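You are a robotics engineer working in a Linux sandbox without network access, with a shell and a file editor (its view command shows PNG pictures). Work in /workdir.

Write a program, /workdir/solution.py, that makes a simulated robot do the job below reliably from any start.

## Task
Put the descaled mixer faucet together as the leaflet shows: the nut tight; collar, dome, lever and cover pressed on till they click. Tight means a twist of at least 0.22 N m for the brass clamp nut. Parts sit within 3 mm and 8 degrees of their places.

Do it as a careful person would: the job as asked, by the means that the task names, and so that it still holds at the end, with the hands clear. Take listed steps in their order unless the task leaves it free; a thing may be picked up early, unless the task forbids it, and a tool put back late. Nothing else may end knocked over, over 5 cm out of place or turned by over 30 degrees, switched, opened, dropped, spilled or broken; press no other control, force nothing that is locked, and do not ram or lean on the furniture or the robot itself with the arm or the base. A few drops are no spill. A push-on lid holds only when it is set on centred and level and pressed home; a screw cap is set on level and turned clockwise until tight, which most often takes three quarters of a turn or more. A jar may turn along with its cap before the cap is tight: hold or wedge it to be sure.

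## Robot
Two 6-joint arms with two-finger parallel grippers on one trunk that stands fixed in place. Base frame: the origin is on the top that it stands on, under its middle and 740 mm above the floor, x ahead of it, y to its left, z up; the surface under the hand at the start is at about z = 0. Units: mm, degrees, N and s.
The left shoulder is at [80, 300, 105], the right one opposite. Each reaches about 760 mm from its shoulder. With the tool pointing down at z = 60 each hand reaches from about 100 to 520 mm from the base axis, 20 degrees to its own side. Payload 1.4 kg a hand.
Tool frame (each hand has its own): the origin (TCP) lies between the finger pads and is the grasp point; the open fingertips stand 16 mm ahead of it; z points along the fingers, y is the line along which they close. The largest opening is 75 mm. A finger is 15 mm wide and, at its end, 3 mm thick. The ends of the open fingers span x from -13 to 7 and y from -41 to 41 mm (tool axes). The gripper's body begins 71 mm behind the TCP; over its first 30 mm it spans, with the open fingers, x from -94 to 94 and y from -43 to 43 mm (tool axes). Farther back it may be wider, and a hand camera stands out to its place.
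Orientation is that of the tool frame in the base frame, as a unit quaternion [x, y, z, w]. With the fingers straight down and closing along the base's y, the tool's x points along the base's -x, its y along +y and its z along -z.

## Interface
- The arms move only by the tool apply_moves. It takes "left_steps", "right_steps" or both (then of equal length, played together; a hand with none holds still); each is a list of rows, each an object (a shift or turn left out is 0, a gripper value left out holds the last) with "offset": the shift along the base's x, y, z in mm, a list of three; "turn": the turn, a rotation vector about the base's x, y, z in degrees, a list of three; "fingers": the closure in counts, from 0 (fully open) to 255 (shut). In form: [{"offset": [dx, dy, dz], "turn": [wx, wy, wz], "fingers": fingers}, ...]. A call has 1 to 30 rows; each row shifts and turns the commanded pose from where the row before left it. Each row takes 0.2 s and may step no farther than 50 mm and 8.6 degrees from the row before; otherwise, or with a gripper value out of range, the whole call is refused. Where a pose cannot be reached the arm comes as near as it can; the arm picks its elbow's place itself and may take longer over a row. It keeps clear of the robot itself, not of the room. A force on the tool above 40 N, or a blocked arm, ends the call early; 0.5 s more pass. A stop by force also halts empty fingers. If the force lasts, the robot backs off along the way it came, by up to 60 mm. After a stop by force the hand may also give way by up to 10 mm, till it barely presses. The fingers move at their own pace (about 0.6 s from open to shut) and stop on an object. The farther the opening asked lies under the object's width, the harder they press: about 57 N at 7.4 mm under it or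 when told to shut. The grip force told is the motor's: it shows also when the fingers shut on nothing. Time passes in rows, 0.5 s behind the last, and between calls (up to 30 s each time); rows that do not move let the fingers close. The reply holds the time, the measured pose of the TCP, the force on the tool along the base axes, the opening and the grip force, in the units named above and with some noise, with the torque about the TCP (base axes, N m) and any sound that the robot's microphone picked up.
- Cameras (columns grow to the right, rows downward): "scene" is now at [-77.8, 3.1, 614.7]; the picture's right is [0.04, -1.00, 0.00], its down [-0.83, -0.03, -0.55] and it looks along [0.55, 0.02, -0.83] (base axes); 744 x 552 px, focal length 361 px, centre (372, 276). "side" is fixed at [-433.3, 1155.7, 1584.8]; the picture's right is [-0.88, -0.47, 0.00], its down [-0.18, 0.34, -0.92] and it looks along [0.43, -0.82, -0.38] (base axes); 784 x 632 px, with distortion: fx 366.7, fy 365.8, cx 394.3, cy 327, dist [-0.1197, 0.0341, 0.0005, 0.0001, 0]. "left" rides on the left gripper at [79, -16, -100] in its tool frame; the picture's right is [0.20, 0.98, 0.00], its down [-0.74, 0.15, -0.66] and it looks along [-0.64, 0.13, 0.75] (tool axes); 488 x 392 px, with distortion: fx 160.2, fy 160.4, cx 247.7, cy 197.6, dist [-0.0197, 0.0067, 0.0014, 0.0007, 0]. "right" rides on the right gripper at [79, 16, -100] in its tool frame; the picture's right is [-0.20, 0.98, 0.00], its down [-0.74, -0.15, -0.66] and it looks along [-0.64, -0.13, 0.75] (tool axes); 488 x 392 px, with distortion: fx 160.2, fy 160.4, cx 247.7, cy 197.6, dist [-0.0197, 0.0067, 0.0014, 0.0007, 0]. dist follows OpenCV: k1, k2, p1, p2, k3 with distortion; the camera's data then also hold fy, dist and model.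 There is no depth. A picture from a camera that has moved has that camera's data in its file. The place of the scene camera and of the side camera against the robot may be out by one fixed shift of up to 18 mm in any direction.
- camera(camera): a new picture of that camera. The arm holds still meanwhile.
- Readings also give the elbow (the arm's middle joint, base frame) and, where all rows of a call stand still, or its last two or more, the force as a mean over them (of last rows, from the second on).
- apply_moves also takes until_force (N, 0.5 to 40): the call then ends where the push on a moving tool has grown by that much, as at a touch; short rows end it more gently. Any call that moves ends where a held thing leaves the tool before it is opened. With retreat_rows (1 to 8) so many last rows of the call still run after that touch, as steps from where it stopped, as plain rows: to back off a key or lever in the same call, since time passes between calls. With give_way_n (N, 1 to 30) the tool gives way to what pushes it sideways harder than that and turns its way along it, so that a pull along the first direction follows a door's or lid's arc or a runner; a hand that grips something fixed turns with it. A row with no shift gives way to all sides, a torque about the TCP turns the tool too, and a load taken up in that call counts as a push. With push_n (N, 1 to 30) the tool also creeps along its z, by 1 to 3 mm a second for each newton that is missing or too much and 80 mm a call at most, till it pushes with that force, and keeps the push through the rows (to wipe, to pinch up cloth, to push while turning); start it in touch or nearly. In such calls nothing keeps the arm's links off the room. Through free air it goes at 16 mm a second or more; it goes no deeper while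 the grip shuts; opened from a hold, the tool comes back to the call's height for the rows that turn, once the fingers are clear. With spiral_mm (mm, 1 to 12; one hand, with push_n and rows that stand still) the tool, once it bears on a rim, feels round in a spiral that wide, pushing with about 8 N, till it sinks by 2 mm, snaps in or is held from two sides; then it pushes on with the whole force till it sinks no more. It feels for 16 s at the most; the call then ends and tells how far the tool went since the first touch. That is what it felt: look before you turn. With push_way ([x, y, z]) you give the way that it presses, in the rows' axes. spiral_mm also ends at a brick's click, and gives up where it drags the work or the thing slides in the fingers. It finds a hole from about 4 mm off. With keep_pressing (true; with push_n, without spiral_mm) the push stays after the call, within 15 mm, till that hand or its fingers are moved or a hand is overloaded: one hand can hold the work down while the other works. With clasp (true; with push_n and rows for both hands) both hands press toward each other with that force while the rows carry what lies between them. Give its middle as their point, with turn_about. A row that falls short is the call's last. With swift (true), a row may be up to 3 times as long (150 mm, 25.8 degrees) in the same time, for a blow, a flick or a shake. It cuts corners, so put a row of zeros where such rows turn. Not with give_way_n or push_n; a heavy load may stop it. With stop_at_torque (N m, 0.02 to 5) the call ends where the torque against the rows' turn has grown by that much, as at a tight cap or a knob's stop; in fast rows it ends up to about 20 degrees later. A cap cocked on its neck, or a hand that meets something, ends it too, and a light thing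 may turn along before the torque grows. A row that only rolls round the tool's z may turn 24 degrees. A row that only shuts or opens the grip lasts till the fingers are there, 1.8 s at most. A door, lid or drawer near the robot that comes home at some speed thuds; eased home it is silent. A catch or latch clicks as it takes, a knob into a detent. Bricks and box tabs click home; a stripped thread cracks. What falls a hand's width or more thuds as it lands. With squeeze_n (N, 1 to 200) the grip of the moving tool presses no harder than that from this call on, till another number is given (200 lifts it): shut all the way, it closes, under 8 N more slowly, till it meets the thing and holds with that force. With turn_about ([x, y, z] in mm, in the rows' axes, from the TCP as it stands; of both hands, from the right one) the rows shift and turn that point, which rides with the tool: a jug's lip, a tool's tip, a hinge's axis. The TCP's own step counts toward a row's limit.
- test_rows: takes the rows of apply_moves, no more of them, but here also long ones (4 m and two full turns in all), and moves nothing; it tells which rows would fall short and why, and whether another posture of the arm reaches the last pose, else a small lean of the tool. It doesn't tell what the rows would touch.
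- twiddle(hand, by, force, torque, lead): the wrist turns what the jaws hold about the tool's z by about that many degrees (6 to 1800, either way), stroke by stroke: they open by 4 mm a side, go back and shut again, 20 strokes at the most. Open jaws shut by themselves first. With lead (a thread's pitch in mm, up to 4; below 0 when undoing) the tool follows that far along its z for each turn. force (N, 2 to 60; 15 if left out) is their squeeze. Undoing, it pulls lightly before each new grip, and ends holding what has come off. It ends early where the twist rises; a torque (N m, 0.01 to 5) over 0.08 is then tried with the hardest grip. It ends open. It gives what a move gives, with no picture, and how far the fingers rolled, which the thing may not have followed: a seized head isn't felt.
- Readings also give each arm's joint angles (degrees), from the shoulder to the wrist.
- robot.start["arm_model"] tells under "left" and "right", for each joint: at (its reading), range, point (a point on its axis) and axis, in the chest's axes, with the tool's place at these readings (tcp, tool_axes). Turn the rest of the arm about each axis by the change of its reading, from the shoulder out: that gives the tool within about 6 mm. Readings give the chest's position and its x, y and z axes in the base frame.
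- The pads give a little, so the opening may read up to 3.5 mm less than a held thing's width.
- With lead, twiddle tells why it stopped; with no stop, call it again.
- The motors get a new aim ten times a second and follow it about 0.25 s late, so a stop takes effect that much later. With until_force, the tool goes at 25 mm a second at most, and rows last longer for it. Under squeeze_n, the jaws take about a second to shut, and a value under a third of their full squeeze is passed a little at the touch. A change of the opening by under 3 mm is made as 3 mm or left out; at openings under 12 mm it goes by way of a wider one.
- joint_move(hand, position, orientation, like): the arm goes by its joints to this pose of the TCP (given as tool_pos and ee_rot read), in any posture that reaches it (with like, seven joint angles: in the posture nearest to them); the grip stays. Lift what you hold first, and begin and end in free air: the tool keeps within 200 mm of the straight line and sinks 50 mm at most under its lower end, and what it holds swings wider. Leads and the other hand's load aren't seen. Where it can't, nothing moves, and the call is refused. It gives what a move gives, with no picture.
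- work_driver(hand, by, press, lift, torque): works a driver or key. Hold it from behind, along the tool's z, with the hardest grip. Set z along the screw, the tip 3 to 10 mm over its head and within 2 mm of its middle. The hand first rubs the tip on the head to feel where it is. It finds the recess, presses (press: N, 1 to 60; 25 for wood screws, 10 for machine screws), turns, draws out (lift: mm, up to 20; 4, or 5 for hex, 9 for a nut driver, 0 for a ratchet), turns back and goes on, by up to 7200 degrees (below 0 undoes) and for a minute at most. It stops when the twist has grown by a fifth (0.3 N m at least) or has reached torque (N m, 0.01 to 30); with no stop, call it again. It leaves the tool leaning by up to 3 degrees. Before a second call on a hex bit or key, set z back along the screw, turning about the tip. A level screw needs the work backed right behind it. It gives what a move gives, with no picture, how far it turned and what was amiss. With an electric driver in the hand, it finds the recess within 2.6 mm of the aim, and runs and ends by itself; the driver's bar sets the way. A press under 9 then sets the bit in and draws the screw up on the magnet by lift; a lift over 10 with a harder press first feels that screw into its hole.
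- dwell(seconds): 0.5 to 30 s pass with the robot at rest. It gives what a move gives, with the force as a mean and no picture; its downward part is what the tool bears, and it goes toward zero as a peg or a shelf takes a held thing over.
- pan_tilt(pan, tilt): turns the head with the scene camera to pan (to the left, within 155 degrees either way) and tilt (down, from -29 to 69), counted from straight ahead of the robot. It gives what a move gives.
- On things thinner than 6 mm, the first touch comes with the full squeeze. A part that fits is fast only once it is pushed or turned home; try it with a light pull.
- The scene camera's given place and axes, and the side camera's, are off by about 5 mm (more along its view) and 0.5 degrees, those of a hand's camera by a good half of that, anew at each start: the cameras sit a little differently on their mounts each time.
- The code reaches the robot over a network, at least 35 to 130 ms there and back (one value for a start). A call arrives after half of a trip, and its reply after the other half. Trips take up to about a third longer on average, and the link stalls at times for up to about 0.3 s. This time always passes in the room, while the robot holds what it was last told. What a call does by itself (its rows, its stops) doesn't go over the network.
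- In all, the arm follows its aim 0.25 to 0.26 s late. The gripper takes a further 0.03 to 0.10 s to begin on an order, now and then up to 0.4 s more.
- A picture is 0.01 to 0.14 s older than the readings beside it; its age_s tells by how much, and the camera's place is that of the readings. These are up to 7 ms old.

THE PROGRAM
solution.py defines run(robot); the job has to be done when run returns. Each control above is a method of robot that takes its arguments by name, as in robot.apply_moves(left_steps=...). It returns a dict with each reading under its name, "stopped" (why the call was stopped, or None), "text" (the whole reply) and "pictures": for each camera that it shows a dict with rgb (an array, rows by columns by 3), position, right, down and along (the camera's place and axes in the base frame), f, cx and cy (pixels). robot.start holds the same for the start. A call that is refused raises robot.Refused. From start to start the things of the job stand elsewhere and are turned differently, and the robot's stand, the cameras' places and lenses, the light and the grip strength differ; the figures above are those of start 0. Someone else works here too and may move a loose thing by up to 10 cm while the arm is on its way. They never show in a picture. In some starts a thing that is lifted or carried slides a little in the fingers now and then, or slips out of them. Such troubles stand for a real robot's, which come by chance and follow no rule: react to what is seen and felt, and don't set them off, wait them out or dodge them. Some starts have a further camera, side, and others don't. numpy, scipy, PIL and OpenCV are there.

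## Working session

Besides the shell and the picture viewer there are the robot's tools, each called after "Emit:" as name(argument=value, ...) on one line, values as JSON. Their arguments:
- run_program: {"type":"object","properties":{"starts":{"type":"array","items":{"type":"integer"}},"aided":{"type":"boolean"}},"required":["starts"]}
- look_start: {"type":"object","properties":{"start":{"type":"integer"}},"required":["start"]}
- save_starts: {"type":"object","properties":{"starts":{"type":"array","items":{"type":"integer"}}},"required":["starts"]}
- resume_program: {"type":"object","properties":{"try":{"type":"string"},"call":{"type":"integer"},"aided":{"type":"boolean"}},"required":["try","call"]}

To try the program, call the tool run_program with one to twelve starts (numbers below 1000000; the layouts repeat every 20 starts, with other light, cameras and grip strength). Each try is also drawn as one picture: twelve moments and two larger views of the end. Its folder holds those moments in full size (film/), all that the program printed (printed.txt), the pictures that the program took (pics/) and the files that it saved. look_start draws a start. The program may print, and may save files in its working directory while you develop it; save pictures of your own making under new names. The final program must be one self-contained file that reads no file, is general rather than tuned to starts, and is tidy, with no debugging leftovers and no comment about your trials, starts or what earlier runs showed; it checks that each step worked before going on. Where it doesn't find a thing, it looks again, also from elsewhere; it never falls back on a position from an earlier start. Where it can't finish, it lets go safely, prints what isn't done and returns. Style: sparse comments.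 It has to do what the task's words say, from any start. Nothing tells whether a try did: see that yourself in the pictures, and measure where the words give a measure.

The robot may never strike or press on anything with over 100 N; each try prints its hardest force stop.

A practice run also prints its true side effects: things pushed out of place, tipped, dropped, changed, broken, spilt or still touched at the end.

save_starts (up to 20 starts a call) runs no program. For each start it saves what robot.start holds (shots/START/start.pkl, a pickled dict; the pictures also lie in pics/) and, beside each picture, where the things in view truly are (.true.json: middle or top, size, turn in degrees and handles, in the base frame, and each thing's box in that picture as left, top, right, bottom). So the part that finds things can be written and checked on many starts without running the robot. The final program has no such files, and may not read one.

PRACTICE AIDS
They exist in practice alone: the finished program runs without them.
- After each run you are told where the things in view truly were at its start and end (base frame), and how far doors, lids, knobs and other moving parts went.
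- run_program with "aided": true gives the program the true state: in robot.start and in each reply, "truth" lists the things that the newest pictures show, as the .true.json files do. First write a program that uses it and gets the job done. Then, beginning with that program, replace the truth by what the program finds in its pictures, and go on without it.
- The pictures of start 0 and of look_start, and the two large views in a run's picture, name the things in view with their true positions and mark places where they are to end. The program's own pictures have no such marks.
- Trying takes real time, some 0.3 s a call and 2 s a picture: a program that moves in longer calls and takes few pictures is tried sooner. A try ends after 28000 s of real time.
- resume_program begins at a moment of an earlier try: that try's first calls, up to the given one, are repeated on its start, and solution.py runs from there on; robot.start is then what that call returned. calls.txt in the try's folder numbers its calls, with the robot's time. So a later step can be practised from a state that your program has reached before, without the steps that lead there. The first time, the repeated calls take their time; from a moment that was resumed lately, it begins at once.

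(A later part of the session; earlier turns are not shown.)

```bash
cd /workdir; cat src/g_job.py
```

```text
# ---------------------------------------------------------------- the job

# Doubts: of a part lying about, of a part just gripped, and of one that may have slid in the grip.
LOOSE = (4, 4, 0.3, 0.1, 0.1, 3)
GRIPPED = (1.2, 0.3, 1.2, 0.5, 1.5, 0.5)
SLID = (4, 0.3, 4, 2, 8, 2)

# The twist in N m, over the joints' friction, at which the nut counts as tight.
TIGHT = 0.35
# Ways onto the faucet: height over the rim, dip, and shift toward the dipped side.
ENTRIES = {
    "over": [(6, 7, 3), (-1.5, 7, 3), (-3.5, 7, -4), (-7, 3, -4), (-12, 0, 0)],
    "hook": [(9, 12, 2), (1, 12, 2), (1, 12, -3.5), (-2, 5, -3), (-4.5, 1, -2)],
    "into": [(7, 9, -3), (-0.5, 9, -3), (-1, 9, 6), (-3, 8, 6), (-4.5, 3, 4), (-5, 0, 1)],
    "plain": [(4, 0, 0), (-5, 0, 0)],
    "on": [(4, 0, 0), (-2.5, 0, 0)],
}
# Tried in turn: shifts for a part that stays on the rim, and slants for one that wedges on the post.
ASIDES = [(0, 0), (0, 0), (0, 0), (1.5, 0), (-1.5, 0), (0, 1.2), (0, -1.2)]
SLANTS = [(0, 0), (0, -2), (0, 2), (2, 0), (-2, 0)]


class Job(Scene):
    def __init__(self, robot):
        super().__init__(robot)
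        # The hand at work, its heading and lean at the faucet, and the poses of tool and part at the last grip.
        self.worker, self.heading, self.lean, self.taken = self.arms[0], 0, 0, None

    def standing(self, part):
        return inverse(self.body.pose()) @ part.pose()

    def off_axis(self, part):
        return np.hypot(*self.standing(part)[:2, 3])

    def on_axis(self, part, held, z, heading, turn=(0, 0, 0)):
        """The tool pose that has the part, held so, on the faucet's axis with its foot at z."""
        place = self.body.pose() @ upright(z=z, yaw=part.kind.turn or 0)
        if part.kind.turn is None:
            place = place @ upright(yaw=heading - heading_of(place @ inverse(held)))
        return place @ frame(R=rot(turn)) @ inverse(held)

    def target(self, part, z, turn=(0, 0, 0)):
        return self.on_axis(part, self.worker.palm.T @ part.T, z, self.heading, turn)

    def centred(self, point, z, heading):
        """The tool pose that has this point of the tool on the faucet's axis."""
        return leaning(carry(self.body.pose(), [0, 0, z]), heading, self.lean) @ frame(-point)

    # Choosing how to take a part

    def plan_grasp(self, part):
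        """An arm and a grasp that is free where the part lies and leaves room in the joints at the faucet, or None."""
        kind, at, post = part.kind, part.pose(), self.body.pose()[:3, 3]
        least, wanted = {"key": (14, 26), "click": (3, 17)}.get(kind.fix, (3, 10))
        options = []
        for arm, lean, swing in product(self.arms, range(kind.lean, 51, 4), range(-100, 101, 10)):
            reach = np.linalg.norm(at[:2, 3] - arm.links.points[0, :2])
            grasp = part.grasp(arm, arm.radial(at[:3, 3]) + swing, lean)
            hover = self.on_axis(part, inverse(grasp) @ at, kind.hover, arm.radial(post))
            askew = abs(wrap(heading_of(hover) - arm.radial(post)))
            if reach < 620 and askew < (40 if kind.fix == "key" else 70) and (room := arm.room(hover)) > least:
                cost = lean + abs(swing) / 6 + askew / 4 + reach / 8 + 1.5 * max(0, wanted - room)
                if kind.name == "spout":
                    # Held along its pipe, it would droop and hide the post.
                    cost += max(0, 35 - abs(wrap(heading_of(grasp) - bearing(-at[:3, 0])))) / 1.5
                options.append((cost, arm, grasp, raised(hover, kind.seat - kind.hover)))
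        for berth, (_, arm, grasp, seated) in product((26, 18, 10), sorted(options, key=lambda option: option[0])):
            if (self.graspable(arm, part, grasp, berth) and self.clear(arm, seated, part.gape, 4, self.faucet(), [self.other(arm)])
                    and arm.would_reach([raised(grasp, 60), grasp])):
                return arm, grasp
        return None

    def graspable(self, arm, part, grasp, berth=14):
        """Whether the hand can come down to this grasp, giving the faucet that berth."""
        for dz, opening in product((0, 15), (part.kind.width, part.gape)):
            fingers = carry(inverse(part.pose()) @ raised(grasp, dz), arm.bulk(opening)[0])
            if any(piece.holds(fingers, 2.5).any() for piece in part.shape if isinstance(piece, Hull)):
                return False
        return arm.room(grasp, raised(grasp, 60)) > 5 and all(
            self.clear(arm, raised(grasp, dz), part.gape, 4, [part, *self.ground], [self.other(arm)], berth)
            for dz in range(8 if part.pose()[2, 3] > SLAB - 5 else 0, 150, 20))

    def turn_on_tray(self, part):
        """Turns a part where it stands, so that a grasp will suit the faucet."""
        point, post = part.pose()[:3, 3], self.body.pose()[:3, 3]
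        arm = self.arms[int(point[1] > 0)]
        wanted = wrap(part.kind.turn - bearing(self.standing(part)[:3, 0]) - arm.radial(post) + arm.radial(point))
        for share, middle in product((1, 0.8, 0.6, 0.4), sorted(range(-90, 91, 15), key=abs)):
            headings = arm.radial(point) + middle + share * wanted * np.linspace(-0.5, 0.5, 7)
            arc = [part.grasp(arm, heading, 6) for heading in headings]
            if all(self.graspable(arm, part, pose) for pose in arc) and arm.would_reach([raised(arc[0], 60), *arc]):
                self.take(arm, part, arc[0])
                arm.move(*[raised(part.grasp(arm, heading, 6), 5) for heading in headings], step=10)
                return self.set_down(arm, part, raised(arm.pose(), point[2] - part.pose()[2, 3]))
        raise Setback(f"the {part.name} can't be turned")

    def choose_grasp(self, part):
        plan = self.plan_grasp(part)
        if not plan:
            for arm in self.arms:
                self.withdraw(arm)
            plan = self.plan_grasp(part)
        for _ in range(3):
            if not plan and part.kind.turn is not None:
                self.turn_on_tray(part)
                plan = self.plan_grasp(part)
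        if not plan:
            raise Setback(f"no grasp suits the {part.name}")
        return plan

    def watch(self, z):
        """Posts the idle hand where its camera sees the faucet across the working hand's view."""
        arm, post = self.other(self.worker), self.body.pose()[:3, 3]
        for across, lean in product((85, 100, 70, 115), (36, 44, 52)):
            facing = self.heading - arm.sign * across
            pose = leaning(carry(upright(*post, facing), [-150, 0, z + 45]), facing, lean)
            if apart(pose, arm.pose())[0] < 25:
                return
            if arm.room(pose) > 4 and self.clear(arm, pose, 75, 18, absent=[self.worker]) and arm.would_reach([pose]):
                with suppress(Setback):
                    return self.travel(arm, pose)
        self.withdraw(arm)

    def see_both(self):
        return [self.look(arm, [self.body]) for arm in (self.worker, self.other(self.worker))]

    # Taking a part

    def take(self, arm, part, grasp):
        """Closes in on the part under the hand's camera and grips it."""
        kind, inner = part.kind, inverse(part.pose()) @ grasp
        self.worker = arm
        self.travel(arm, raised(grasp, 60))
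        part.put(None, part.pose(), LOOSE)
        for height, within in ((16, 2), (0, 0.8)):
            expected = part.pose()
            shot = self.look(arm, [self.trays[kind.tray]])
            met = self.locate(shot, part, expected[:2, 3], 110)
            note("approach", part, [shot], met=met)
            if height and not met or max(apart(expected, part.pose())) > 12 or abs(expected - part.pose())[2, 3] > 3:
                part.present = met > 0
                raise Setback(f"the {part.name} is not where it was")
            arm.grip(part.gape)
            arm.settle(raised(part.pose() @ inner, height), within, plumb=1 if kind.aside else 0.5)
        arm.grip(0, kind.squeeze)
        note("gripped", part, opening=arm.opening)
        if not part.fills(arm.opening):
            part.present = False
            raise Setback(f"the grip missed the {part.name}")
        self.taken, held = (arm.pose(), part.pose()), inverse(arm.pose()) @ part.pose()
        held[1, 3] -= carry(held, [0, 0, kind.hold])[1] + arm.sign * kind.aside
        arm.palm.put(arm.tool, arm.pose() @ frame(PAD), GRIPPED)
        part.put(arm.palm, arm.pose() @ held, (0, 0, 0, 0, 0, 2))

    def lay(self, part, z):
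        """Takes the part to lie loose at this height under where it was."""
        at = part.pose()
        part.put(None, upright(*at[:2, 3], z, bearing(at[:3, 0])), LOOSE)
        part.shape, part.astray = part.kind.shape(GREY), True

    def set_down(self, arm, part, pose):
        arm.move(raised(pose, -1), step=4, free=False)
        arm.grip(part.gape)
        self.lay(part, self.taken[1][2, 3])
        arm.move(raised(arm.pose(), 60))
        arm.grip(75)

    def in_hand(self, part, shots, floor):
        """Fits the held part, which may have slid or swung in the grip. Gives the share met."""
        arm, before = self.worker, self.world.save()
        guesses = [arm.palm.pose() @ nudge([0, 0, shift, 0, pitch, 0]) for shift, pitch in product((0, 5), (-9, 0, 9))]
        met = self.world.match(shots, [part], floor, guesses, mover=arm.palm, anew=SLID, sure=0.3)
        if met < 0.8 * part.kind.shows:
            self.world.restore(before)
            swings = product(range(-72, 73, 6), (0,) if part.kind.turn is None else (-14, -7, 0, 7, 14))
            poses = [arm.palm.pose() @ nudge([0, 0, 0, 0, pitch, 0]) @ part.T @ upright(yaw=yaw) for pitch, yaw in swings]
            shifts = lattice(-18, 18, 0, 0, -18, 18, 2) @ arm.pose()[:3, :3].T
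            guesses += [pose @ inverse(part.T) for pose in shots[0].best(part.shape, poses, shifts, 4)]
            met = self.world.match(shots, [part], floor, guesses, mover=arm.palm, anew=SLID, sure=0.9 * part.kind.shows)
        return met

    def check_grip(self, part, shots, must_show):
        met = self.in_hand(part, shots, 0.3 if must_show else 0.22)
        note("lifted" if must_show else "align", part, shots, met=met, opening=self.worker.opening)
        slid, swung = apart(self.worker.palm.T, frame(PAD))
        if must_show and not met or slid > 8 or swung > 14 or not part.fills(self.worker.opening):
            raise Setback(f"the {part.name} slid in the grip")

    def pick(self, part):
        arm, grasp = self.choose_grasp(part)
        outward = arm.radial(self.body.pose()[:3, 3])
        entry = self.on_axis(part, inverse(grasp) @ part.pose(), part.kind.meets, outward)
        self.worker, self.heading, self.lean = arm, heading_of(entry), 180 - tilt(entry)
        note("plan", part, arm=arm.side, heading=heading_of(grasp), lean=self.lean, post=self.heading, room=arm.room(entry))
        self.watch(part.kind.meets)
        self.take(arm, part, grasp)
        arm.move(raised(arm.pose(), 15), raised(arm.pose(), 60), step=12)
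        part.shape = part.kind.shape()
        self.check_grip(part, [self.look(arm, [])], True)

    # Starting a part on the faucet

    def align(self, part):
        for gap in (9, 6):
            self.watch(part.kind.meets)
            shots = self.see_both()
            if not any(shot.met[self.body] for shot in shots):
                raise Setback("the faucet is out of sight")
            self.check_grip(part, shots, False)
            if self.off_axis(part) > 4:
                self.worker.settle(self.target(part, max(self.standing(part)[2, 3], part.kind.meets + gap)), 2)
            self.worker.settle(self.target(part, part.kind.meets + gap), 0.6, 4)

    def tipped(self, part, dz, angle, shift):
        """The tool pose with the part over its place, one side dipped and shifted that way."""
        z = part.kind.meets + dz
        level, foot = self.target(part, z), carry(self.body.pose(), [0, 0, z])
        ahead = unit(level[:3, 2] * [1, 1, 0])
        side = {"hook": -self.worker.sign * level[:3, 1], "into": ahead}.get(part.kind.entry, -ahead)
        return frame(foot + shift * side, rot(angle * np.cross(UP, side))) @ frame(-foot) @ level

    def engage(self, part, aside):
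        """Dips one edge past the rim, draws it against the wall there, and levels the part going down."""
        arm, offset = self.worker, frame(rot([0, 0, self.heading]) @ [*aside, 0])
        way = [offset @ self.tipped(part, *pose) for pose in ENTRIES[part.kind.entry]]
        if not arm.would_reach(way):
            self.withdraw(self.other(arm))
        arm.settle(way[0], 0.8, 3)
        arm.move(*way[1:], step=2, free=False)

    def lower(self, part, z, turn=(0, 0, 0)):
        """Takes the part along the axis to this height. Gives whether it kept up."""
        start = self.standing(part)[2, 3]
        for height in np.linspace(start, z, int(abs(start - z) / 13) + 2)[1:]:
            self.worker.move(self.target(part, height, turn), step=3, free=False)
            if self.standing(part)[2, 3] > max(height, part.kind.seat + 4) + 7:
                return False
        return True

    def lift(self, part, z):
        self.worker.settle(raised(self.worker.pose(), z - self.standing(part)[2, 3]), 2, 4)

    def entered(self, part):
        at = self.standing(part)
        return self.off_axis(part) < 6 and tilt(at) < 8 and part.kind.meets - at[2, 3] > (6 if part.kind.fix == "key" else 3.5)

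    def seen_to_enter(self, part):
        shots = self.see_both()
        met = self.in_hand(part, shots, 0.25)
        note("depth", part, shots, met=met, opening=self.worker.opening)
        return self.entered(part)

    def sinks(self, part):
        """Eases the engaged part in. Gives the twist at which it went, or None."""
        kind, first = part.kind, ENTRIES[part.kind.entry][-1][0]
        tries = [(dz, 0) for dz in range(first, -14, -4)] + [(-11, twist) for twist in (4, -4, 8, -8) if kind.fix == "key"]
        for dz, twist in tries:
            if (dz, twist) != tries[0]:
                self.lower(part, kind.meets + dz, twist * UP)
            if self.seen_to_enter(part):
                return twist
            if tilt(self.standing(part)) > 8 or self.off_axis(part) > 1.8:
                break
        return None

    def bring_down(self, part, twist):
        """Takes the part down to its seat; where it wedges, it is drawn back and goes on at another slant."""
        kind = part.kind
        for slant in SLANTS:
            if self.lower(part, kind.seat + (8 if kind.fix == "slide" else -2), (*slant, twist)):
                break
            note("WEDGED", part)
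            self.worker.move(self.target(part, min(self.standing(part)[2, 3] + 12, kind.meets - 7), twist * UP), step=3, free=False)
        if kind.fix != "slide":
            self.press(part, carry(part.pose(), [0, 0, kind.hold]))

    def put_on(self, part):
        """Puts the held part on the faucet; where it stays on the rim, it is lifted and aimed anew."""
        kind = part.kind
        for aside in ASIDES:
            self.align(part)
            self.engage(part, aside)
            twist = 0 if kind.entry in ("hook", "on") else self.sinks(part)
            if twist is not None:
                if kind.fix not in ("drop", "screw"):
                    self.bring_down(part, twist)
                if kind.entry != "on" or part.fast:
                    return
            note("BLOCKED", part)
            self.lift(part, kind.meets + 10)
        raise Setback(f"the {part.name} does not go on")

    def press(self, part, point):
        """Presses the part down; one that clicks, ever harder until it does."""
        arm = self.worker
        for force in (5, 12, 18, 24, 29) if part.kind.fix == "click" else (5,):
            if arm.clicked:
                break
            if not arm.push(point, force):
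                self.withdraw(self.other(arm))
            note("pressed", n=force, z=arm.pose()[2, 3], force=arm.force[2])
        arm.push(point, 0)
        part.fast = arm.clicked

    def rise(self, part):
        arm, kind = self.worker, part.kind
        arm.move(raised(arm.pose(), max(kind.meets + kind.hold + 30 - arm.pose()[2, 3], 5)), step=10, free=False)
        arm.grip(75)

    def place(self, part):
        """Takes the part to sit in its place on the faucet."""
        seat = upright(z=part.kind.seat, yaw=bearing(self.standing(part)[:3, 0]))
        part.put(self.body, self.body.pose() @ seat, (0.5, 0.5, 2, 0.5, 0.5, 3))
        part.shape = part.kind.shape()
        for below in self.loaded(self.body)[1:]:
            below.doubt((0.2, 0.2, 0.2, 0.3, 0.3, 0.7))

    def release(self, part):
        self.worker.grip(part.gape)
        self.place(part)
        self.rise(part)

    def mount(self, part):
        self.pick(part)
        self.travel(self.worker, self.target(part, part.kind.hover))
        checkpoint(self, f"{self.parts.index(part)}a")
        self.worker.clicked = False
        self.put_on(part)
        self.release(part)

    # Making it fast

    def face(self, part):
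        """Hands the work to the arm that can best put a finger on the high side of a part that hangs askew."""
        post, across = self.body.pose()[:3, 3], bearing(part.pose()[:3, 2]) + 90
        swings = {arm: wrap(2 * (across - arm.radial(post))) / 2 for arm in self.arms}
        arm = min(swings, key=lambda arm: abs(swings[arm]) - 10 * (arm is self.worker))
        if arm is not self.worker:
            self.withdraw(self.worker)
        self.worker, self.heading = arm, arm.radial(post)
        self.watch(part.kind.meets)
        return swings[arm]

    def tamp(self, part, swing):
        """Presses the part home with the fingertips; one that hangs askew is first levelled by its high side."""
        kind, at = part.kind, self.standing(part)
        first, inset = kind.meets + kind.top, np.zeros(3)
        if tilt(at) > 6:
            swing = swing / 4 + self.face(part)
            middle = kind.straddle / 2 + 1.5
            high = carry(at, middle * unit(at[2, :3] * [1, 1, 0]) + kind.top * UP)
            first = max(first, high[2])
            inset = min(0, np.hypot(*high[:2]) + 1 - middle) * self.body.pose()[:3, :3] @ unit(high * [1, 1, 0])
        self.place(part)
        arm, heights = self.worker, np.linspace(kind.meets - 2, kind.seat, int((kind.meets - kind.seat) / 12) + 2) + kind.top
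        for heading in self.heading + np.clip(swing, -55, 55) * np.linspace(1, 0, 8):
            above, lowest = self.centred(TIP, first + 20, heading), self.centred(TIP, heights[-1], heading)
            if (arm.room(lowest) > 3 and self.clear(arm, lowest, kind.straddle, 4, self.faucet(), [self.other(arm)])
                    and arm.would_reach([above, lowest])):
                break
        self.travel(arm, above)
        arm.grip(kind.straddle)
        self.see_both()
        arm.settle(frame(inset) @ self.centred(TIP, first + 7, heading), 0.6, 4)
        arm.move(frame(inset) @ self.centred(TIP, first, heading), self.centred(TIP, heights[0], heading), step=2, free=False)
        for z in heights[1:]:
            arm.move(self.centred(TIP, z, heading), step=3, free=False)
            if carry(arm.pose(), TIP)[2] > z + 7:
                break
        note("tamped", tip=carry(inverse(self.body.pose()) @ arm.pose(), TIP), swing=heading - self.heading, wanted=swing, inset=np.linalg.norm(inset), arm=arm.side)
        self.press(part, carry(arm.pose(), TIP))
        arm.move(self.centred(TIP, first + 8, heading), step=8, free=False)
        self.rise(part)

    def around(self, part, heading, dz=0):
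        return self.centred(PAD, part.kind.seat + part.kind.hold + 2 + dz, heading)

    def farthest(self, part, step):
        """How far the hand can swing round the nut in this direction."""
        arm, headings = self.worker, [self.heading]
        for heading in self.heading + step * np.arange(1, 30):
            pose = self.around(part, heading, -2)
            if arm.room(pose, raised(pose, 30)) < 4 or not self.clear(arm, pose, 75, 4, self.faucet()):
                break
            headings.append(heading)
        while len(headings) > 1 and not arm.would_reach([self.around(part, heading, -2) for heading in headings[::-3][::-1]]):
            headings.pop()
        return headings[-1]

    def screw_down(self, part):
        """Turns the nut clockwise in strokes about the post until it is tight."""
        arm, idle = self.worker, []
        self.withdraw(self.other(arm))
        self.travel(arm, self.around(part, self.heading, 45))
        arm.move(self.around(part, self.heading), step=10)
        first, last = self.farthest(part, 5), self.farthest(part, -5) + 10
        for _ in range(int(2500 / max(first - last, 20))):
            arm.move(*[self.around(part, heading) for heading in np.linspace(heading_of(arm.pose()), first, 9)[1:]], step=16)
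            self.body.doubt((0.5, 0.5, 0, 0, 0, 1))
            shot = self.look(arm, [self.body])
            note("regrip", part, [shot], span=[first, last], idle=idle[-1] if idle else 0)
            arm.settle(self.around(part, first), 1.5)
            arm.grip(0)
            if not part.fills(arm.opening):
                raise Setback("the grip missed the nut")
            part.fast = self.stroke(part, last, idle)
            arm.grip(75)
            if part.fast:
                break
        arm.move(*[self.around(part, heading) for heading in np.linspace(heading_of(arm.pose()), self.heading, 5)[1:]], step=16)
        self.rise(part)

    def stroke(self, part, last, idle):
        """One stroke. Where the twist rises over that of the idle strokes, small steps tell whether the nut is tight."""
        arm = self.worker
        for _ in range(6):
            friction, start = np.median(idle or [0.15]), heading_of(arm.pose())
            if start < last + 4:
                break
            arc = [self.around(part, heading, -1.5) for heading in np.linspace(start, last, 9)[1:]]
            if arm.move(*arc, step=7, free=False, stop_at_torque=TIGHT) and arm.moment[2] < friction + 0.15:
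                idle.append(arm.moment[2])
                break
            start = heading_of(arm.pose())
            for k in range(1, 8):
                arm.move(self.around(part, start - 1.5 * k, -1.5), free=False)
                note("feel", heading=start - 1.5 * k, at=heading_of(arm.pose()), m=arm.moment[2] / 10)
                if arm.moment[2] > friction + TIGHT:
                    arm.push(arm.pose()[:3, 3], 0)
                    return True
                if k > 3 and arm.moment[2] < friction + 0.1:
                    break
        return False

    def seated(self, part):
        """Looks whether the part sits in its place, or else where on the faucet it is stuck."""
        kind = part.kind
        self.place(part)
        self.body.doubt((2, 2, 0, 0, 0, 3) if kind.fix == "screw" else (1, 1, 0, 0, 0, 0.5))
        self.watch(kind.meets)
        shots = self.see_both()
        stuck = [raised(part.pose(), dz) for dz in np.arange(6, kind.meets - kind.seat + 3, 6)]
        if kind.fix in ("drop", "slide"):
            stuck += [self.body.pose() @ upright(0, 0, kind.meets - 6, yaw) @ frame([angle / 15, 0, 0], rot([0, angle, 0]))
                      for yaw, angle in product(range(0, 360, 45), (14, 30))]
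        part.seen = self.world.match(shots, [part], 0.9 * kind.shows, stuck, anew=(1.5, 1.5, 3, 5, 5, 2), sure=0.9 * kind.shows)
        note("released", part, shots, met=part.seen, fast=int(part.fast), lean=bearing(part.pose()[:3, 2]) - self.heading)
        return part.seen and abs(self.standing(part)[2, 3] - kind.seat) < 2.8

    def swivel(self, part):
        """Looks down on the spout, and turns it by its hub until it points as the leaflet shows."""
        arm = self.worker
        for _ in range(4):
            self.go_and_see(arm, carry(part.pose(), [110, 0, 0])[:2])
            shots = self.see_both()
            part.doubt((0, 0, 0, 0, 0, 6))
            met = self.world.match(shots, [part], 0.3, [part.pose() @ upright(yaw=yaw) for yaw in range(-15, 16, 3)])
            miss = wrap(part.kind.turn - bearing(self.standing(part)[:3, 0]))
            note("swivel", part, shots, met=met)
            if met and abs(miss) < 3:
                return
            self.travel(arm, self.around(part, self.heading, 75))
            arm.move(self.around(part, self.heading, 20), step=10)
            arm.settle(self.around(part, self.heading), 1.2)
            arm.grip(0, 25)
            arm.move(self.around(part, self.heading + miss), step=3, free=False)
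            part.correct([0, 0, 0, 0, 0, miss])
            self.release(part)
        raise Setback(f"the {part.name} does not point the right way")

    def secure(self, part):
        for swing in (0, -40, 40, -20, None):
            part.fast &= part.kind.fix != "click" or self.worker.clicked
            if (part.fast or part.kind.fix not in ("click", "screw")) and self.seated(part):
                return
            if swing is None:
                raise (Setback if part.seen else Unseen)(f"the {part.name} does not seat")
            if part.kind.fix == "screw":
                self.screw_down(part)
            else:
                self.tamp(part, swing)

    # When a step goes wrong

    def put_back(self, part):
        """Sets the held part down where it was taken, as level as the hand can."""
        arm, (gripped, lay) = self.worker, self.taken
        if self.off_axis(part) < 60:
            self.lift(part, max(part.kind.hover, self.standing(part)[2, 3] + 5))
            if self.standing(part)[2, 3] < part.kind.hover - 6:
                raise Setback(f"the {part.name} does not come off the faucet")
        level = lay @ inverse(arm.palm.T @ part.T)
        pose = next((pose for pose in (level, blend(level, gripped, 0.5))
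                     if arm.room(pose) > 3 and self.clear(arm, pose, part.gape, 2, self.ground)), gripped)
        self.travel(arm, raised(pose, 50))
        arm.settle(raised(pose, 25), 2)
        self.set_down(arm, part, pose)

    def free_hand(self, part):
        arm = self.worker
        if self.held(arm) and part.fills(arm.opening):
            return self.release(part) if self.entered(part) else self.put_back(part)
        if self.held(arm):
            if self.off_axis(part) < 15:
                self.place(part)
            else:
                self.lay(part, part.kind.lies)
                part.present = False
        arm.grip(max(part.gape, arm.opening))
        arm.move(raised(arm.pose(), np.clip(240 - arm.pose()[2, 3], 5, 60)), step=10, free=False)
        arm.grip(75)

    def seek(self, part):
        """Looks for a part that has gone missing, first near by."""
        self.lay(part, part.kind.lies)
        last, part.present = part.pose()[:2, 3], False
        try:
            self.find([part], last, 150, 1)
        except Setback:
            self.find([part], last, 300)

    def recover(self, part, trouble):
        self.free_hand(part)
        part.astray = True
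        if not part.present:
            self.seek(part)
        elif isinstance(trouble, Unseen):
            try:
                self.seek(part)
            except Setback:
                self.place(part)

    def install(self, part):
        trouble = None
        for _ in range(9):
            try:
                if trouble or not part.present:
                    self.recover(part, trouble)
                if part.parent is None:
                    self.mount(part)
                self.secure(part)
                if part.kind.fix == "rest":
                    self.swivel(part)
                part.done = True
                return
            except Setback as setback:
                trouble = setback
                note("SETBACK " + str(setback))
        raise trouble

    def work(self):
        failures = (Setback, self.robot.Refused)
        try:
            self.survey()
            checkpoint(self, "s")
            for part in self.parts:
                self.install(part)
                checkpoint(self, self.parts.index(part))
            print("The faucet is put together.")
        except failures as trouble:
            left = [part for part in self.parts if not part.done]
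            print(f"Stopped: {trouble}. Not done: {', '.join(part.name for part in left)}.")
            for _ in range(2):
                with suppress(*failures):
                    self.free_hand(left[0])
        for arm in self.arms:
            with suppress(*failures):
                self.withdraw(arm)


def run(robot):
    Job(robot).work()
```

```bash
cd /workdir; cat src/a_geometry.py src/b_shapes.py src/c_parts.py
```

```text
"""Assembles the mixer faucet with two arms, guided by the hand cameras.

One Kalman filter holds the poses of all parts and the errors of both arms. Each picture
updates it by fitting the outlines of the parts. Units: mm, degrees, N.
"""
import re
from collections.abc import Callable
from contextlib import suppress
from dataclasses import dataclass, replace
from itertools import product

import cv2
import numpy as np
from scipy.linalg import block_diag
from scipy.spatial import ConvexHull
from scipy.spatial.transform import Rotation

UP = np.array([0.0, 0.0, 1.0])


class Setback(Exception):
    """A step did not work out."""


class Unseen(Setback):
    """A part that was put on the faucet is not seen there."""


# ---------------------------------------------------------------- geometry

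def unit(v):
    return v / np.maximum(np.linalg.norm(v, axis=-1, keepdims=True), 1e-9)


def rot(degrees):
    return cv2.Rodrigues(np.radians(np.asarray(degrees, float)))[0]


def rotvec(R):
    return np.degrees(Rotation.from_matrix(R).as_rotvec())


def frame(p=(0, 0, 0), R=np.eye(3)):
    T = np.eye(4)
    T[:3, :3], T[:3, 3] = R, p
    return T


def upright(x=0, y=0, z=0, yaw=0):
    return frame([x, y, z], rot([0, 0, yaw]))


def leaning(p, heading, lean):
    """Tool pose at p with the fingers down, leaning toward the heading."""
    return frame(p, rot([0, 0, heading]) @ rot([0, -lean, 0]) @ np.diag([-1.0, 1.0, -1.0]))


def nudge(x):
    return frame(x[:3], rot(x[3:6]))


def inverse(T):
    return frame(-T[:3, :3].T @ T[:3, 3], T[:3, :3].T)


def carry(T, points):
    return np.asarray(points, float) @ T[:3, :3].T + T[:3, 3]


def wrap(angle):
    return (angle + 180) % 360 - 180


def bearing(v):
    return np.degrees(np.arctan2(v[1], v[0]))


def tilt(T):
    return np.degrees(np.arccos(np.clip(T[2, 2], -1, 1)))


def apart(A, B):
    return np.linalg.norm(A[:3, 3] - B[:3, 3]), np.linalg.norm(rotvec(A[:3, :3] @ B[:3, :3].T))


def heading_of(tool):
    return wrap(bearing(tool[:3, 1]) - 90)


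def raised(T, dz):
    return frame([0, 0, dz]) @ T


def blend(A, B, k):
    return frame(A[:3, 3] + k * (B[:3, 3] - A[:3, 3]), rot(k * rotvec(B[:3, :3] @ A[:3, :3].T)) @ A[:3, :3])


# ---------------------------------------------------------------- shapes

# Colour weights under which a thing is brighter than what lies around it.
ANY = (0, 0, 0)
PALE = (-0.2, 0, 1.0)
DARK = (-0.5, -0.5, 0)
GREY = (-0.8, 0, 1.0)
BLUE = (-0.6, 0, 0.6)
RED = (0.7, -0.9, -0.3)
BRASS = (0.5, 0, -1.3)
BRONZE = (0.7, -0.9, -0.9)
YELLOW = (-0.9, 1.9, -1.0)
ORANGE = (1.3, -1.9, 0)


def edge_set(points, tangents, outward, look):
    return np.hstack([np.broadcast_to(a, points.shape) for a in (points, tangents, outward, look)])


def segment(a, b, outward, look, spacing=2.5):
    a, b = np.asarray(a, float), np.asarray(b, float)
    count = max(1, round(np.linalg.norm(b - a) / spacing))
    return edge_set(a + (np.arange(count)[:, None] + 0.5) / count * (b - a), unit(b - a), outward, look)


NO_EDGES = np.zeros((0, 12))


def edges_of(shape, eye):
    """A shape is a list of pieces. Each shows edges to an eye; the solid ones also hide and hold points."""
    return np.vstack([np.pad(piece.edges(eye), ((0, 0), (0, 1)), constant_values=k) for k, piece in enumerate(shape)])


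class Line:
    solid = False

    def __init__(self, a, b, outward, look, spacing=2.5):
        self.set = segment(a, b, outward, look, spacing)

    def edges(self, eye):
        return self.set


class Rim:
    """A level circle. A negative radius marks the edge of a hole."""
    solid = False

    def __init__(self, r, z, look, arc="all", at=(0, 0)):
        a = np.linspace(0, 2 * np.pi, int(np.clip(2.2 * abs(r), 10, 56)), endpoint=False)
        self.r, self.arc, self.radial = abs(r), arc, np.stack([np.cos(a), np.sin(a), 0 * a], 1)
        self.set = edge_set(abs(r) * self.radial + [*at, z], np.cross(UP, self.radial), np.sign(r) * self.radial, look)

    def edges(self, eye):
        near = self.radial[:, :2] @ eye[:2] > self.r
        return self.set if self.arc == "all" else self.set[near == (self.arc == "near")]


class Tube:
    """An upright tube that may taper to r_top; with a look, its two flanks count as edges."""
    solid = True

    def __init__(self, bore, r, z0, z1, look=None, r_top=None):
        self.bore, self.r, self.z0, self.z1, self.look, self.r_top = bore, r, z0, z1, look, r_top or r

    def edges(self, eye):
        slope = (self.r_top - self.r) / (self.z1 - self.z0)
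        cosine = (self.r + slope * (eye[2] - self.z0)) / max(np.linalg.norm(eye[:2]), 1e-6)
        if self.look is None or abs(cosine) >= 1:
            return NO_EDGES
        angles = np.arctan2(eye[1], eye[0]) + np.arccos(cosine) * np.array([1, -1])
        radials = np.stack([np.cos(angles), np.sin(angles), 0 * angles], 1)
        return np.vstack([segment(self.r * e + self.z0 * UP, self.r_top * e + self.z1 * UP, e, self.look) for e in radials])

    def hides(self, eye, points):
        d = points - eye
        levels = (np.array([[self.z0 + 0.3], [self.z1 - 0.3]]) - eye[2]) / (d[:, 2] + 1e-9)
        first, last = np.maximum(levels.min(0), 0), np.minimum(levels.max(0), 1)
        slope = (self.r_top - self.r) / (self.z1 - self.z0)
        t = first + np.linspace(0, 1, 9)[:, None] * (last - first)
        nearest = np.clip(-(d[:, :2] @ eye[:2]) / ((d[:, :2] ** 2).sum(1) + 1e-9), first, np.maximum(first, last))
        along = eye + np.vstack([t, nearest])[..., None] * d
        r = np.hypot(along[..., 0], along[..., 1])
        within = (r < self.r + slope * (along[..., 2] - self.z0) - 0.3).any(0)
        return (first < last) & within & (r.max(0) > self.bore + 0.3 * np.sign(self.bore))

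    def holds(self, points, margin):
        level = (points[:, 2] > self.z0 - margin) & (points[:, 2] < self.z1 + margin)
        return level & (np.hypot(points[:, 0], points[:, 1]) < max(self.r, self.r_top) + margin)


class Hull:
    """A convex solid; with a look, its silhouette above the level floor counts as edges."""
    solid = True

    def __init__(self, corners, look=None, spacing=2.5, floor=-np.inf, swell=-0.3):
        hull = ConvexHull(corners)
        self.corners, self.planes, self.swell, self.sets = hull.points, hull.equations, swell, []
        for face, others in enumerate(hull.neighbors):
            for k, other in enumerate(others):
                a, b = hull.points[np.delete(hull.simplices[face], k)]
                normals = self.planes[[face, other], :3]
                if look is not None and face < other and normals[0] @ normals[1] < 0.9999 and max(a[2], b[2]) > floor:
                    self.sets.append((face, other, segment(a, b, unit(normals.sum(0)), look, spacing)))

    def edges(self, eye):
        seen = self.planes @ [*eye, 1] > 0
        return np.vstack([NO_EDGES] + [edges for a, b, edges in self.sets if seen[a] != seen[b]])

    def hides(self, eye, points):
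        height = self.planes @ [*eye, 1] - self.swell
        rate = (points - eye) @ self.planes[:, :3].T + 1e-12
        t = -height / rate
        return np.where(rate < 0, t, 0).max(1).clip(0) < np.where(rate > 0, t, 1).min(1).clip(max=1)

    def holds(self, points, margin):
        return (points @ self.planes[:, :3].T + self.planes[:, 3] < margin).all(1)


def box(x0, x1, y0, y1, z0, z1):
    return [(x, y, z) for x in (x0, x1) for y in (y0, y1) for z in (z0, z1)]


def bevelled(x0, x1, y0, y1, z0, z1, bevel):
    inward = bevel * np.array([1, -1])
    return [corner for k in range(3) for corner in box(*np.ravel([[x0, x1], [y0, y1], [z0, z1]] + np.outer(np.arange(3) != k, inward)))]


def rounded(width, depth, radius, z0, z1):
    a = np.radians(np.arange(4)[:, None] * 90 + [0, 30, 60, 90])
    centres = np.array([[1, 1], [-1, 1], [-1, -1], [1, -1]]) * [width / 2 - radius, depth / 2 - radius]
    outline = (centres[:, None] + radius * np.stack([np.cos(a), np.sin(a)], -1)).reshape(-1, 2)
    return [(x, y, z) for x, y in outline for z in (z0, z1)]


def pipe(start, end, r, look=None):
    """A round bar between two points (x, z)."""
    ends = np.array([[x, 0.0, z] for x, z in (start, end)])
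    a = np.linspace(0, 2 * np.pi, 16, endpoint=False)[:, None]
    ring = r * (np.cos(a) * np.cross(unit(ends[1] - ends[0]), [0, 1, 0]) + np.sin(a) * [0, 1, 0])
    return Hull((ends[:, None] + ring).reshape(-1, 3), look, 4)


def lattice(x0, x1, y0, y1, z0, z1, pitch=14):
    spans = [np.linspace(a, b, int(np.ceil(abs(b - a) / pitch)) + 1) for a, b in ((x0, x1), (y0, y1), (z0, z1))]
    return np.stack(np.meshgrid(*spans), -1).reshape(-1, 3)


def annulus(bore, r, height, look):
    return [Rim(r, height, look, "far"), Rim(r, 0, look, "near"), Rim(-bore, height, look, "near"),
            Rim(-bore, 0, look, "far"), Tube(bore, r, 0, height, look)]


# ---------------------------------------------------------------- the faucet
# Each part's frame lies at the middle of its foot, with x toward its slot, rib, nozzle or handle.
# The level faces of chrome look grey on a tray; elsewhere they may mirror anything.

TRAY, SLAB = 4, 52.2
RIB = lattice(19.8, 19.8, -2.5, 2.5, 8, 35.5, 4)


def body_shape(_=None):
    slot = [Line((19.9, s * 5.1, 127), (19.9, s * 5.1, 157), (0, -s, 0), (0.6, 0.4, 0)) for s in (1, -1)]
    return slot + [Hull(box(-70, 70, -100, 100, 35, SLAB), GREY, 7, floor=40), Hull(box(-68, 68, -98, 98, 0, 35)),
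                   Tube(0, 27.9, 52, 76), Rim(27.9, 75.7, ANY), Tube(0, 20.5, 76, 125, BRASS),
                   Tube(18, 20.5, 125, 158.5, BRASS), Rim(20.2, 158.7, BRASS, "far"), Rim(-18, 159, ANY)]


def glide_shape(level=ANY):
    return annulus(22.1, 26.5, 5, PALE if level == GREY else ANY)


def seal_shape(_=None):
    return annulus(22.1, 26.5, 5, DARK)


def spout_shape(level=ANY):
    return [Tube(21.5, 26.5, 2, 39.7, ANY), Rim(26.5, 39.6, level), Rim(-21.3, 39.6, level), Rim(26.5, 2, ANY, "near"),
            pipe((26, 22), (44, 22), 10, ANY), pipe((44, 22), (128, 52), 10, ANY), pipe((128, 52), (158, 62), 11),
            pipe((156, 32), (156, 64), 12)]


def collar_shape(level=ANY):
    return [Tube(21.5, 27.5, 0, 12, ANY), Rim(27.5, 12, level), Rim(-21.2, 12, level), Rim(27.5, 0, ANY, "near")]


def cartridge_shape(_=None):
    return [Tube(0, 17.3, 0, 7.7), Tube(0, 17.3, 7.7, 37, BLUE), Rim(17.3, 7.7, BLUE, "near"), Rim(17.3, 0, PALE, "near"),
            Rim(17.1, 36.9, BLUE, "far"), Tube(0, 12.3, 37, 50.2, BLUE), Rim(12.1, 50.1, BLUE, "far"),
            Hull(box(-4.2, 4.2, -4.2, 4.2, 50, 72.8), (-0.2, 0, 0.7), floor=51), Hull(box(16.8, 20.4, -4.4, 4.4, 2, 36), RED)]


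def nut_shape(_=None):
    return [Tube(13.2, 24, 0, 19.4, BRONZE), Rim(24, 0, BRONZE, "near"), Rim(23.8, 19.4, BRONZE, "far"),
            Tube(13.2, 18, 19.4, 28), Rim(-13.2, 28.1, ANY)]


def dome_shape(level=ANY):
    return [Tube(18, 27.5, 0, 21, ANY), Tube(18, 27.7, 21, 33.8, ANY, 21.2), Rim(21.2, 33.8, level, "far"),
            Rim(-18, 34, level), Rim(27.6, 21, level, "near"), Rim(27.5, 0, ANY, "near")]


def lever_shape(level=ANY):
    return [Tube(0, 19, 0, 23.2, ANY), Tube(0, 19, 23.2, 26.2, None, 16), Rim(16, 26.2, level, "far"), Rim(19, 0, ANY, "near"),
            Rim(19, 23.2, level, "near"), Tube(0, 3.8, 26.2, 32, DARK), Hull(bevelled(17, 85, -7.9, 7.9, 16, 25.9, 1.6), level),
            Rim(2.5, 26.1, RED, at=(26, -3.6)), Rim(2.5, 26.1, BLUE, at=(26, 3.6))]


def cover_shape(_=None):
    return [Tube(0, 10.9, 0, 9.8, DARK), Rim(10.8, 9.8, DARK, "far"), Rim(10.9, 0, DARK, "near")]


def tray_shape(look):
    return [Hull(rounded(270, 240, 18, 10.9, 11), look, 9, swell=-1)]


@dataclass(frozen=True)
class Kind:
    name: str
    shape: Callable
    tray: str
    entry: str                # its way over the rim
    fix: str                  # how it is made fast
    seat: float               # height of its foot at the end
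    width: float              # between the pads
    hold: float               # height of the pads over its foot
    top: float                # height of its upper face
    shows: float              # the least share of its outline that counts as seen
    straddle: float = 44.5    # the opening at which the fingertips stand on that face
    meets: float = 159        # height of its foot where it first meets the faucet
    hover: float = 173        # height of its foot clear over the faucet
    lies: float = TRAY        # height of its foot on the tray
    aside: float = 0          # from its axis to the pads
    lean: int = 26            # the hand's least lean, which keeps the wrist off its stop over the faucet
    squeeze: float = 200
    turn: float = None        # its direction from the faucet's front, if that matters
    prop: tuple = None        # the block that props it on the tray


GLIDE = Kind("white glide ring", glide_shape, "yellow", "plain", "slide", 75.3, 53, 2.5, 5, 0.6, lies=12, squeeze=25)
SEAL = Kind("black seal ring", seal_shape, "yellow", "hook", "drop", 80.3, 4.8, 8.8, 5, 0.6, lies=12, squeeze=15, aside=24.3)
STEPS = [
    GLIDE,
    SEAL,
    Kind("spout", spout_shape, "orange", "over", "rest", 85.3, 53, 14, 39.7, 0.38,
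         lean=34, turn=-55, prop=(136, 176, -20, 20, 0, 30)),
    replace(SEAL, seat=125.3),
    replace(GLIDE, seat=130.3),
    Kind("collar", collar_shape, "yellow", "over", "click", 136, 55, 10, 12, 0.42),
    Kind("cartridge", cartridge_shape, "yellow", "into", "key", 127.7, 24.6, 46.5, 50.2, 0.42, 15, squeeze=30, turn=0),
    Kind("nut", nut_shape, "yellow", "plain", "screw", 149, 48, 13, 28, 0.5, hover=211),
    Kind("dome", dome_shape, "orange", "over", "click", 148, 55, 11.5, 34, 0.38, 36, 168.4, 211),
    Kind("lever", lever_shape, "orange", "plain", "click", 183, 38, 11.5, 26.2, 0.38, 19, 200.3, 214,
         turn=0, prop=(66, 84, -12, 12, 0, 16)),
    Kind("cover", cover_shape, "orange", "on", "click", 209.2, 22, 9.3, 9.8, 0.6, 12, 215, 230),
]

# Cross-sections of a finger in the tool frame: z, x from, x to, thickness.
FINGERTIP = [(14.5, -5.15, 5.7, 2.8), (-4, -20.9, 6.2, 5.85)]
FINGER = [(15.5, -4.5, 5.7, 2.5), (-4, -21, 6.2, 6), (-52, -60, 10, 25), (-71, -72, 12, 20)]
PAD, TIP = np.array([0.0, 0.0, 10.0]), np.array([5.0, 0.0, 15.5])


def finger(sections, y, **options):
    return Hull([(x, y + np.sign(y) * d, z) for z, x0, x1, depth in sections for x in (x0, x1) for d in (0, depth)], **options)
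```

```bash
cd /workdir; cat src/d_seeing.py
```

```text
# ---------------------------------------------------------------- seeing

OPPONENT = np.array([[0.33, 0.33, 0.33], [0.7, 0, -0.7], [-0.6, 1.2, -0.6]])
# How far beside an outline its edges are sought in each round, in pixels.
FINE = (6, 4, 2.5, 2)
COARSE = (24, 12, 6, 3, 2)
# The share of an outline that meets edges by chance.
CHANCE = 0.25


class Thing:
    """A frame that hangs on a parent frame; six filter states tell how it may be off."""

    def __init__(self, world, name, shape=(), parent=None, T=np.eye(4), spread=(0, 0)):
        self.world, self.name, self.shape, self.parent, self.T = world, name, list(shape), parent, T
        self.states = world.enrol(self)
        self.present = True
        self.doubt(spread)

    def pose(self):
        return self.T if self.parent is None else self.parent.pose() @ self.T

    def own_twists(self):
        T = self.pose()
        turn = np.radians(T[:3, :3])
        return np.block([[T[:3, :3], np.cross(T[:3, 3], turn.T).T], [np.zeros((3, 3)), turn]])

    def twists(self):
        """How each state moves this frame: shift at the origin and turn, in the base axes."""
        twists = np.zeros((6, len(self.world.cov))) if self.parent is None else self.parent.twists()
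        twists[:, self.states] = self.own_twists()
        return twists

    def correct(self, step):
        self.T = self.T @ nudge(step)

    def doubt(self, spread):
        spread = np.repeat(spread, 6 // len(spread))
        self.world.cov[self.states, self.states] += np.diag(np.square(spread))

    def put(self, parent, pose, spread):
        self.parent, self.T, self.present = parent, pose if parent is None else inverse(parent.pose()) @ pose, True
        self.world.cov[self.states], self.world.cov[:, self.states] = 0, 0
        self.doubt(spread)

    def holds(self, points, margin):
        local = carry(inverse(self.pose()), points)
        return any(piece.solid and piece.holds(local, margin).any() for piece in self.shape)


def strength(fall, look):
    """How clearly a fall of colour across an edge suits the edge's look."""
    return np.where(look.any(-1), (fall * look).sum(-1), np.linalg.norm(fall @ OPPONENT.T, axis=-1))


def belief(g):
    g = np.maximum(g, 0) ** 2
    return g / (g + 0.08 ** 2)


class Shot:
    def __init__(self, picture, camera):
        self.camera, self.rgb, self.blurred, self.met = camera, picture["rgb"], {}, {}
        self.f = np.array([picture["f"], picture.get("fy", picture["f"])])
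        self.centre = np.array([picture["cx"], picture["cy"]]) - 0.5
        self.dist = np.array(picture.get("dist", [0] * 5), float)

    def project(self, points, camera):
        C = carry(inverse(camera), points)
        depth = np.maximum(C[..., 2], 1e-3)
        a, b = C[..., 0] / depth, C[..., 1] / depth
        k1, k2, p1, p2 = self.dist[:4]
        r2 = np.minimum(a * a + b * b, 6.0)
        radial = 1 + r2 * (k1 + k2 * r2)
        u = a * radial + 2 * p1 * a * b + p2 * (r2 + 2 * a * a)
        v = b * radial + 2 * p2 * a * b + p1 * (r2 + 2 * b * b)
        return np.stack([u, v], -1) * self.f + self.centre

    def shows(self, uv, margin=3):
        return ((uv > margin) & (uv < np.array(self.rgb.shape[1::-1]) - 1 - margin)).all(-1)

    def sample(self, uv, scale):
        if scale not in self.blurred:
            self.blurred[scale] = cv2.GaussianBlur(self.rgb.astype(np.float32), (0, 0), 0.6 * scale)
        where = np.clip(uv, -9, 9999).astype(np.float32)
        return cv2.remap(self.blurred[scale], where, None, cv2.INTER_LINEAR, borderMode=cv2.BORDER_REPLICATE)

    def trace(self, shape, T, camera, blockers, margin=3):
        """The visible edges of a shape at T: points, pixels, outward normals in the picture, looks, pieces."""
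        edges = edges_of(shape, carry(inverse(T), camera[:3, 3]))
        points = carry(T, edges[:, :3])
        keep = self.shows(self.project(points, camera), margin)
        for pieces, back in blockers:
            eye, local = carry(back, camera[:3, 3]), carry(back, points)
            for piece in pieces:
                if piece.solid and keep.any():
                    keep[keep] = ~piece.hides(eye, local[keep])
        edges, points = edges[keep], points[keep]
        uv = self.project(points, camera)
        along, outward = (self.project(points + 0.3 * edges[:, k:k + 3] @ T[:3, :3].T, camera) - uv for k in (3, 6))
        normal = unit(along)[:, ::-1] * [1, -1]
        return points, uv, normal * np.where((outward * normal).sum(1) < 0, -1, 1)[:, None], edges[:, 9:12], edges[:, 12]

    def steps(self, uv, normal, look, reach):
        """The three strongest colour steps along each normal: offsets and weights."""
        scale = max(1, reach / 6)
        s = np.arange(-reach / scale - 1.5, reach / scale + 1.6, 0.5)
        tangent = normal[:, ::-1] * [1, -1]
        line = uv[:, None] + scale * s[:, None] * normal[:, None]
        colours = sum(self.sample(line + k * scale * tangent[:, None], scale) for k in (-1.2, 0, 1.2)) / 3
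        g = strength((colours[:, :-3] - colours[:, 3:]) / (colours.mean((1, 2), keepdims=True) + 25), look[:, None])
        before, at, after = g[:, :-2], g[:, 1:-1], g[:, 2:]
        peak = np.where((at > before) & (at >= after) & (at > 0), at, 0)
        offset = scale * (s[2:-3] + 0.25 + 0.25 * (before - after) / np.minimum(before - 2 * at + after, -1e-6))
        best = np.argsort(-peak, axis=1)[:, :3]
        peak = np.take_along_axis(peak, best, 1)
        return np.where(peak > 0, np.take_along_axis(offset, best, 1), 0), belief(peak)

    def scan(self, shape, T, camera, shifts, scale):
        """The best score of a shape's outline over these shifts from T, and the pose that has it."""
        points, _, normal, look, _ = self.trace(shape, T, camera, [(shape, inverse(T))], -60)
        if len(points) < 12:
            return 0, T
        uv = self.project(points + shifts[:, None], camera)
        inner, outer = (self.sample(uv + k * scale * normal, scale) for k in (-0.8, 0.8))
        met = belief(0.7 * strength((inner - outer) / ((inner + outer).mean(-1, keepdims=True) / 2 + 25), look))
        scores = ((met - CHANCE) * self.shows(uv)).sum(1)
        return scores.max(), frame(shifts[scores.argmax()]) @ T

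    def search(self, shape, centre, span, pitch, yaws=(0,)):
        """Likely poses of a shape that stands within the span of the centre, the best first."""
        camera, tile, found = self.camera.pose(), 7 * pitch, []
        shifts, span = lattice(-tile, tile, -tile, tile, 0, 0, pitch), max(span - tile, 0)
        for place in lattice(-span, span, -span, span, 0, 0, 2 * tile) + centre:
            if self.shows(self.project(place, camera), -40):
                found += [self.scan(shape, upright(*place, yaw), camera, shifts, max(1, pitch / 3)) for yaw in yaws]
        return [pose for score, pose in sorted(found, key=lambda entry: -entry[0]) if score > 2]

    def best(self, shape, poses, shifts, count):
        camera = self.camera.pose()
        scans = [self.scan(shape, pose, camera, shifts, 1) for pose in poses]
        return [pose for _, pose in sorted(scans, key=lambda entry: -entry[0])[:count]]

    def rib_pose(self, shape, pose):
        """The pose turned so that its rib lies on red; if none shows, so that the rib is hidden."""
        camera, poses = self.camera.pose(), [pose @ upright(yaw=turn) for turn in range(0, 360, 4)]
        eyes = [carry(inverse(turned), camera[:3, 3]) for turned in poses]
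        shown = ~np.array([np.any([piece.hides(eye, RIB) for piece in shape if isinstance(piece, Tube)], 0) for eye in eyes])
        colours = self.sample(self.project(np.array([carry(turned, RIB) for turned in poses]), camera), 1)
        red = colours @ RED / (colours.mean(-1) + 25)
        scores = (np.maximum(red - max(np.median(red[shown]), 0) - 0.05, 0) * shown).sum(1)
        if scores.max() > 0.15:
            return poses[scores.argmax()]
        return pose if shown[0].mean() < 0.5 else pose @ upright(yaw=bearing(-eyes[0]))


class World:
    SURPRISE = 40

    def __init__(self):
        self.things, self.cov = [], np.zeros((0, 0))

    def enrol(self, thing):
        self.things.append(thing)
        self.cov = np.pad(self.cov, (0, 6))
        return slice(len(self.cov) - 6, len(self.cov))

    def save(self):
        return self.cov.copy(), [(thing.parent, thing.T, thing.present) for thing in self.things]

    def restore(self, saved):
        self.cov = saved[0].copy()
        for thing, state in zip(self.things, saved[1]):
            thing.parent, thing.T, thing.present = state

    def blockers(self, shot):
        return [(t.shape, inverse(t.pose())) for t in self.things if t.present and t.shape and t is not shot.camera]

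    def measure(self, shots, things, reach):
        """Per thing in view: how the states move its edges, and where colour steps lie beside them."""
        for shot in shots:
            blockers, camera, sway = self.blockers(shot), shot.camera.pose(), shot.camera.twists()
            for thing in things:
                edges = shot.trace(thing.shape, thing.pose(), camera, blockers)
                # Edges that may look like anything mislead a wide search.
                points, uv, normal, look, pieces = (column[edges[3].any(1) | (reach < 10)] for column in edges)
                if len(points) >= 6:
                    pull = ((shot.project(points[:, None] + 0.1 * np.eye(3), camera) - uv[:, None]) * normal[:, None]).sum(2) / 0.1
                    rows = np.hstack([pull, np.cross(points, pull)]) @ (thing.twists() - sway)
                    # Blur swells or shrinks the whole outline, and each piece may differ a little from its model.
                    swell = (pieces[:, None] == np.unique(pieces)) * np.linalg.norm(pull, axis=1, keepdims=True)
                    yield (rows, *shot.steps(uv, normal, look, reach), 0.25 * np.c_[np.ones(len(uv)), swell])

    def apply(self, step):
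        for thing in self.things:
            if step[thing.states].any():
                thing.correct(step[thing.states])

    def fit(self, shots, things, reaches, start=0):
        """Updates the filter, beginning the start's step away from what it expects.

        Gives the share of the outlines that was met, their number of points, and how unlikely the change was.
        """
        n = len(self.cov)
        moved = np.zeros(n) + start
        self.apply(moved)
        for reach in reaches:
            found = list(self.measure(shots, things, reach))
            if not found:
                return 0, 0, 0
            rows, offsets, weights, swells = zip(*found)
            offsets, weights, swells = np.vstack(offsets), np.vstack(weights), block_diag(*swells)
            rows, prior = np.hstack([np.vstack(rows), swells]), block_diag(self.cov, np.eye(swells.shape[1]))
            used, past, step = rows.any(0), np.pad(moved, (0, swells.shape[1])), np.zeros(len(prior))
            H, P = rows[:, used], prior[np.ix_(used, used)]
            for width in np.geomspace(0.7 * reach, max(0.45, 0.2 * reach), 6):
                share = weights * np.exp(-0.5 * ((offsets - (rows @ step)[:, None]) / width) ** 2)
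                share /= (share.sum(1, keepdims=True) + 0.15) * max(width, 1.0) ** 2
                information = H.T @ (H * share.sum(1, keepdims=True))
                gain = np.linalg.inv(np.eye(len(P)) + information @ P)
                pull = gain @ (H.T @ (share * offsets).sum(1) + information @ past[used])
                step = prior[:, used] @ pull - past
            moved += step[:n]
            self.apply(step[:n])
        cov = (prior - prior[:, used] @ gain @ information @ prior[used])[:n, :n]
        self.cov = (cov + cov.T) / 2
        met = (weights * np.exp(-0.5 * ((offsets - (rows @ step)[:, None]) / 0.7) ** 2)).max(1)
        return met.sum() / max(len(met), 24), len(met), pull @ P @ pull

    def match(self, shots, things, floor, guesses=(), reaches=FINE, mover=None, anew=None, sure=0, allowed=lambda: True):
        """Fits from where the things are expected and from each guess at the mover's pose; keeps the best fit.

        With anew, its doubt, the mover may also have been moved there, if the share sure is met.
        Gives the share met, 0 if under the floor.
        """
        before, mover = self.save(), mover or things[0]
        best, trials = (0, 0, before), [(guess, reaches, anew) for guess in guesses if anew]
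        if mover.present:
            trials.append((mover.pose(), FINE, None))
            trials += [(guess, reaches, None) for guess in guesses if apart(guess, mover.pose())[0] < 25]
        for guess, rounds, doubt in trials:
            if doubt:
                mover.put(mover.parent, guess, doubt)
            start, shift = np.zeros(len(self.cov)), inverse(mover.pose()) @ guess
            start[mover.states] = np.r_[shift[:3, 3], rotvec(shift[:3, :3])]
            met, points, surprise = self.fit(shots, things, rounds, start)
            evidence = points * (met - CHANCE - (self.SURPRISE if doubt else surprise) / 400)
            if met >= (sure if doubt else floor) and surprise < self.SURPRISE and evidence > best[0] and allowed():
                best = (evidence, met, self.save())
            self.restore(before)
        self.restore(best[2])
        return best[1]
```

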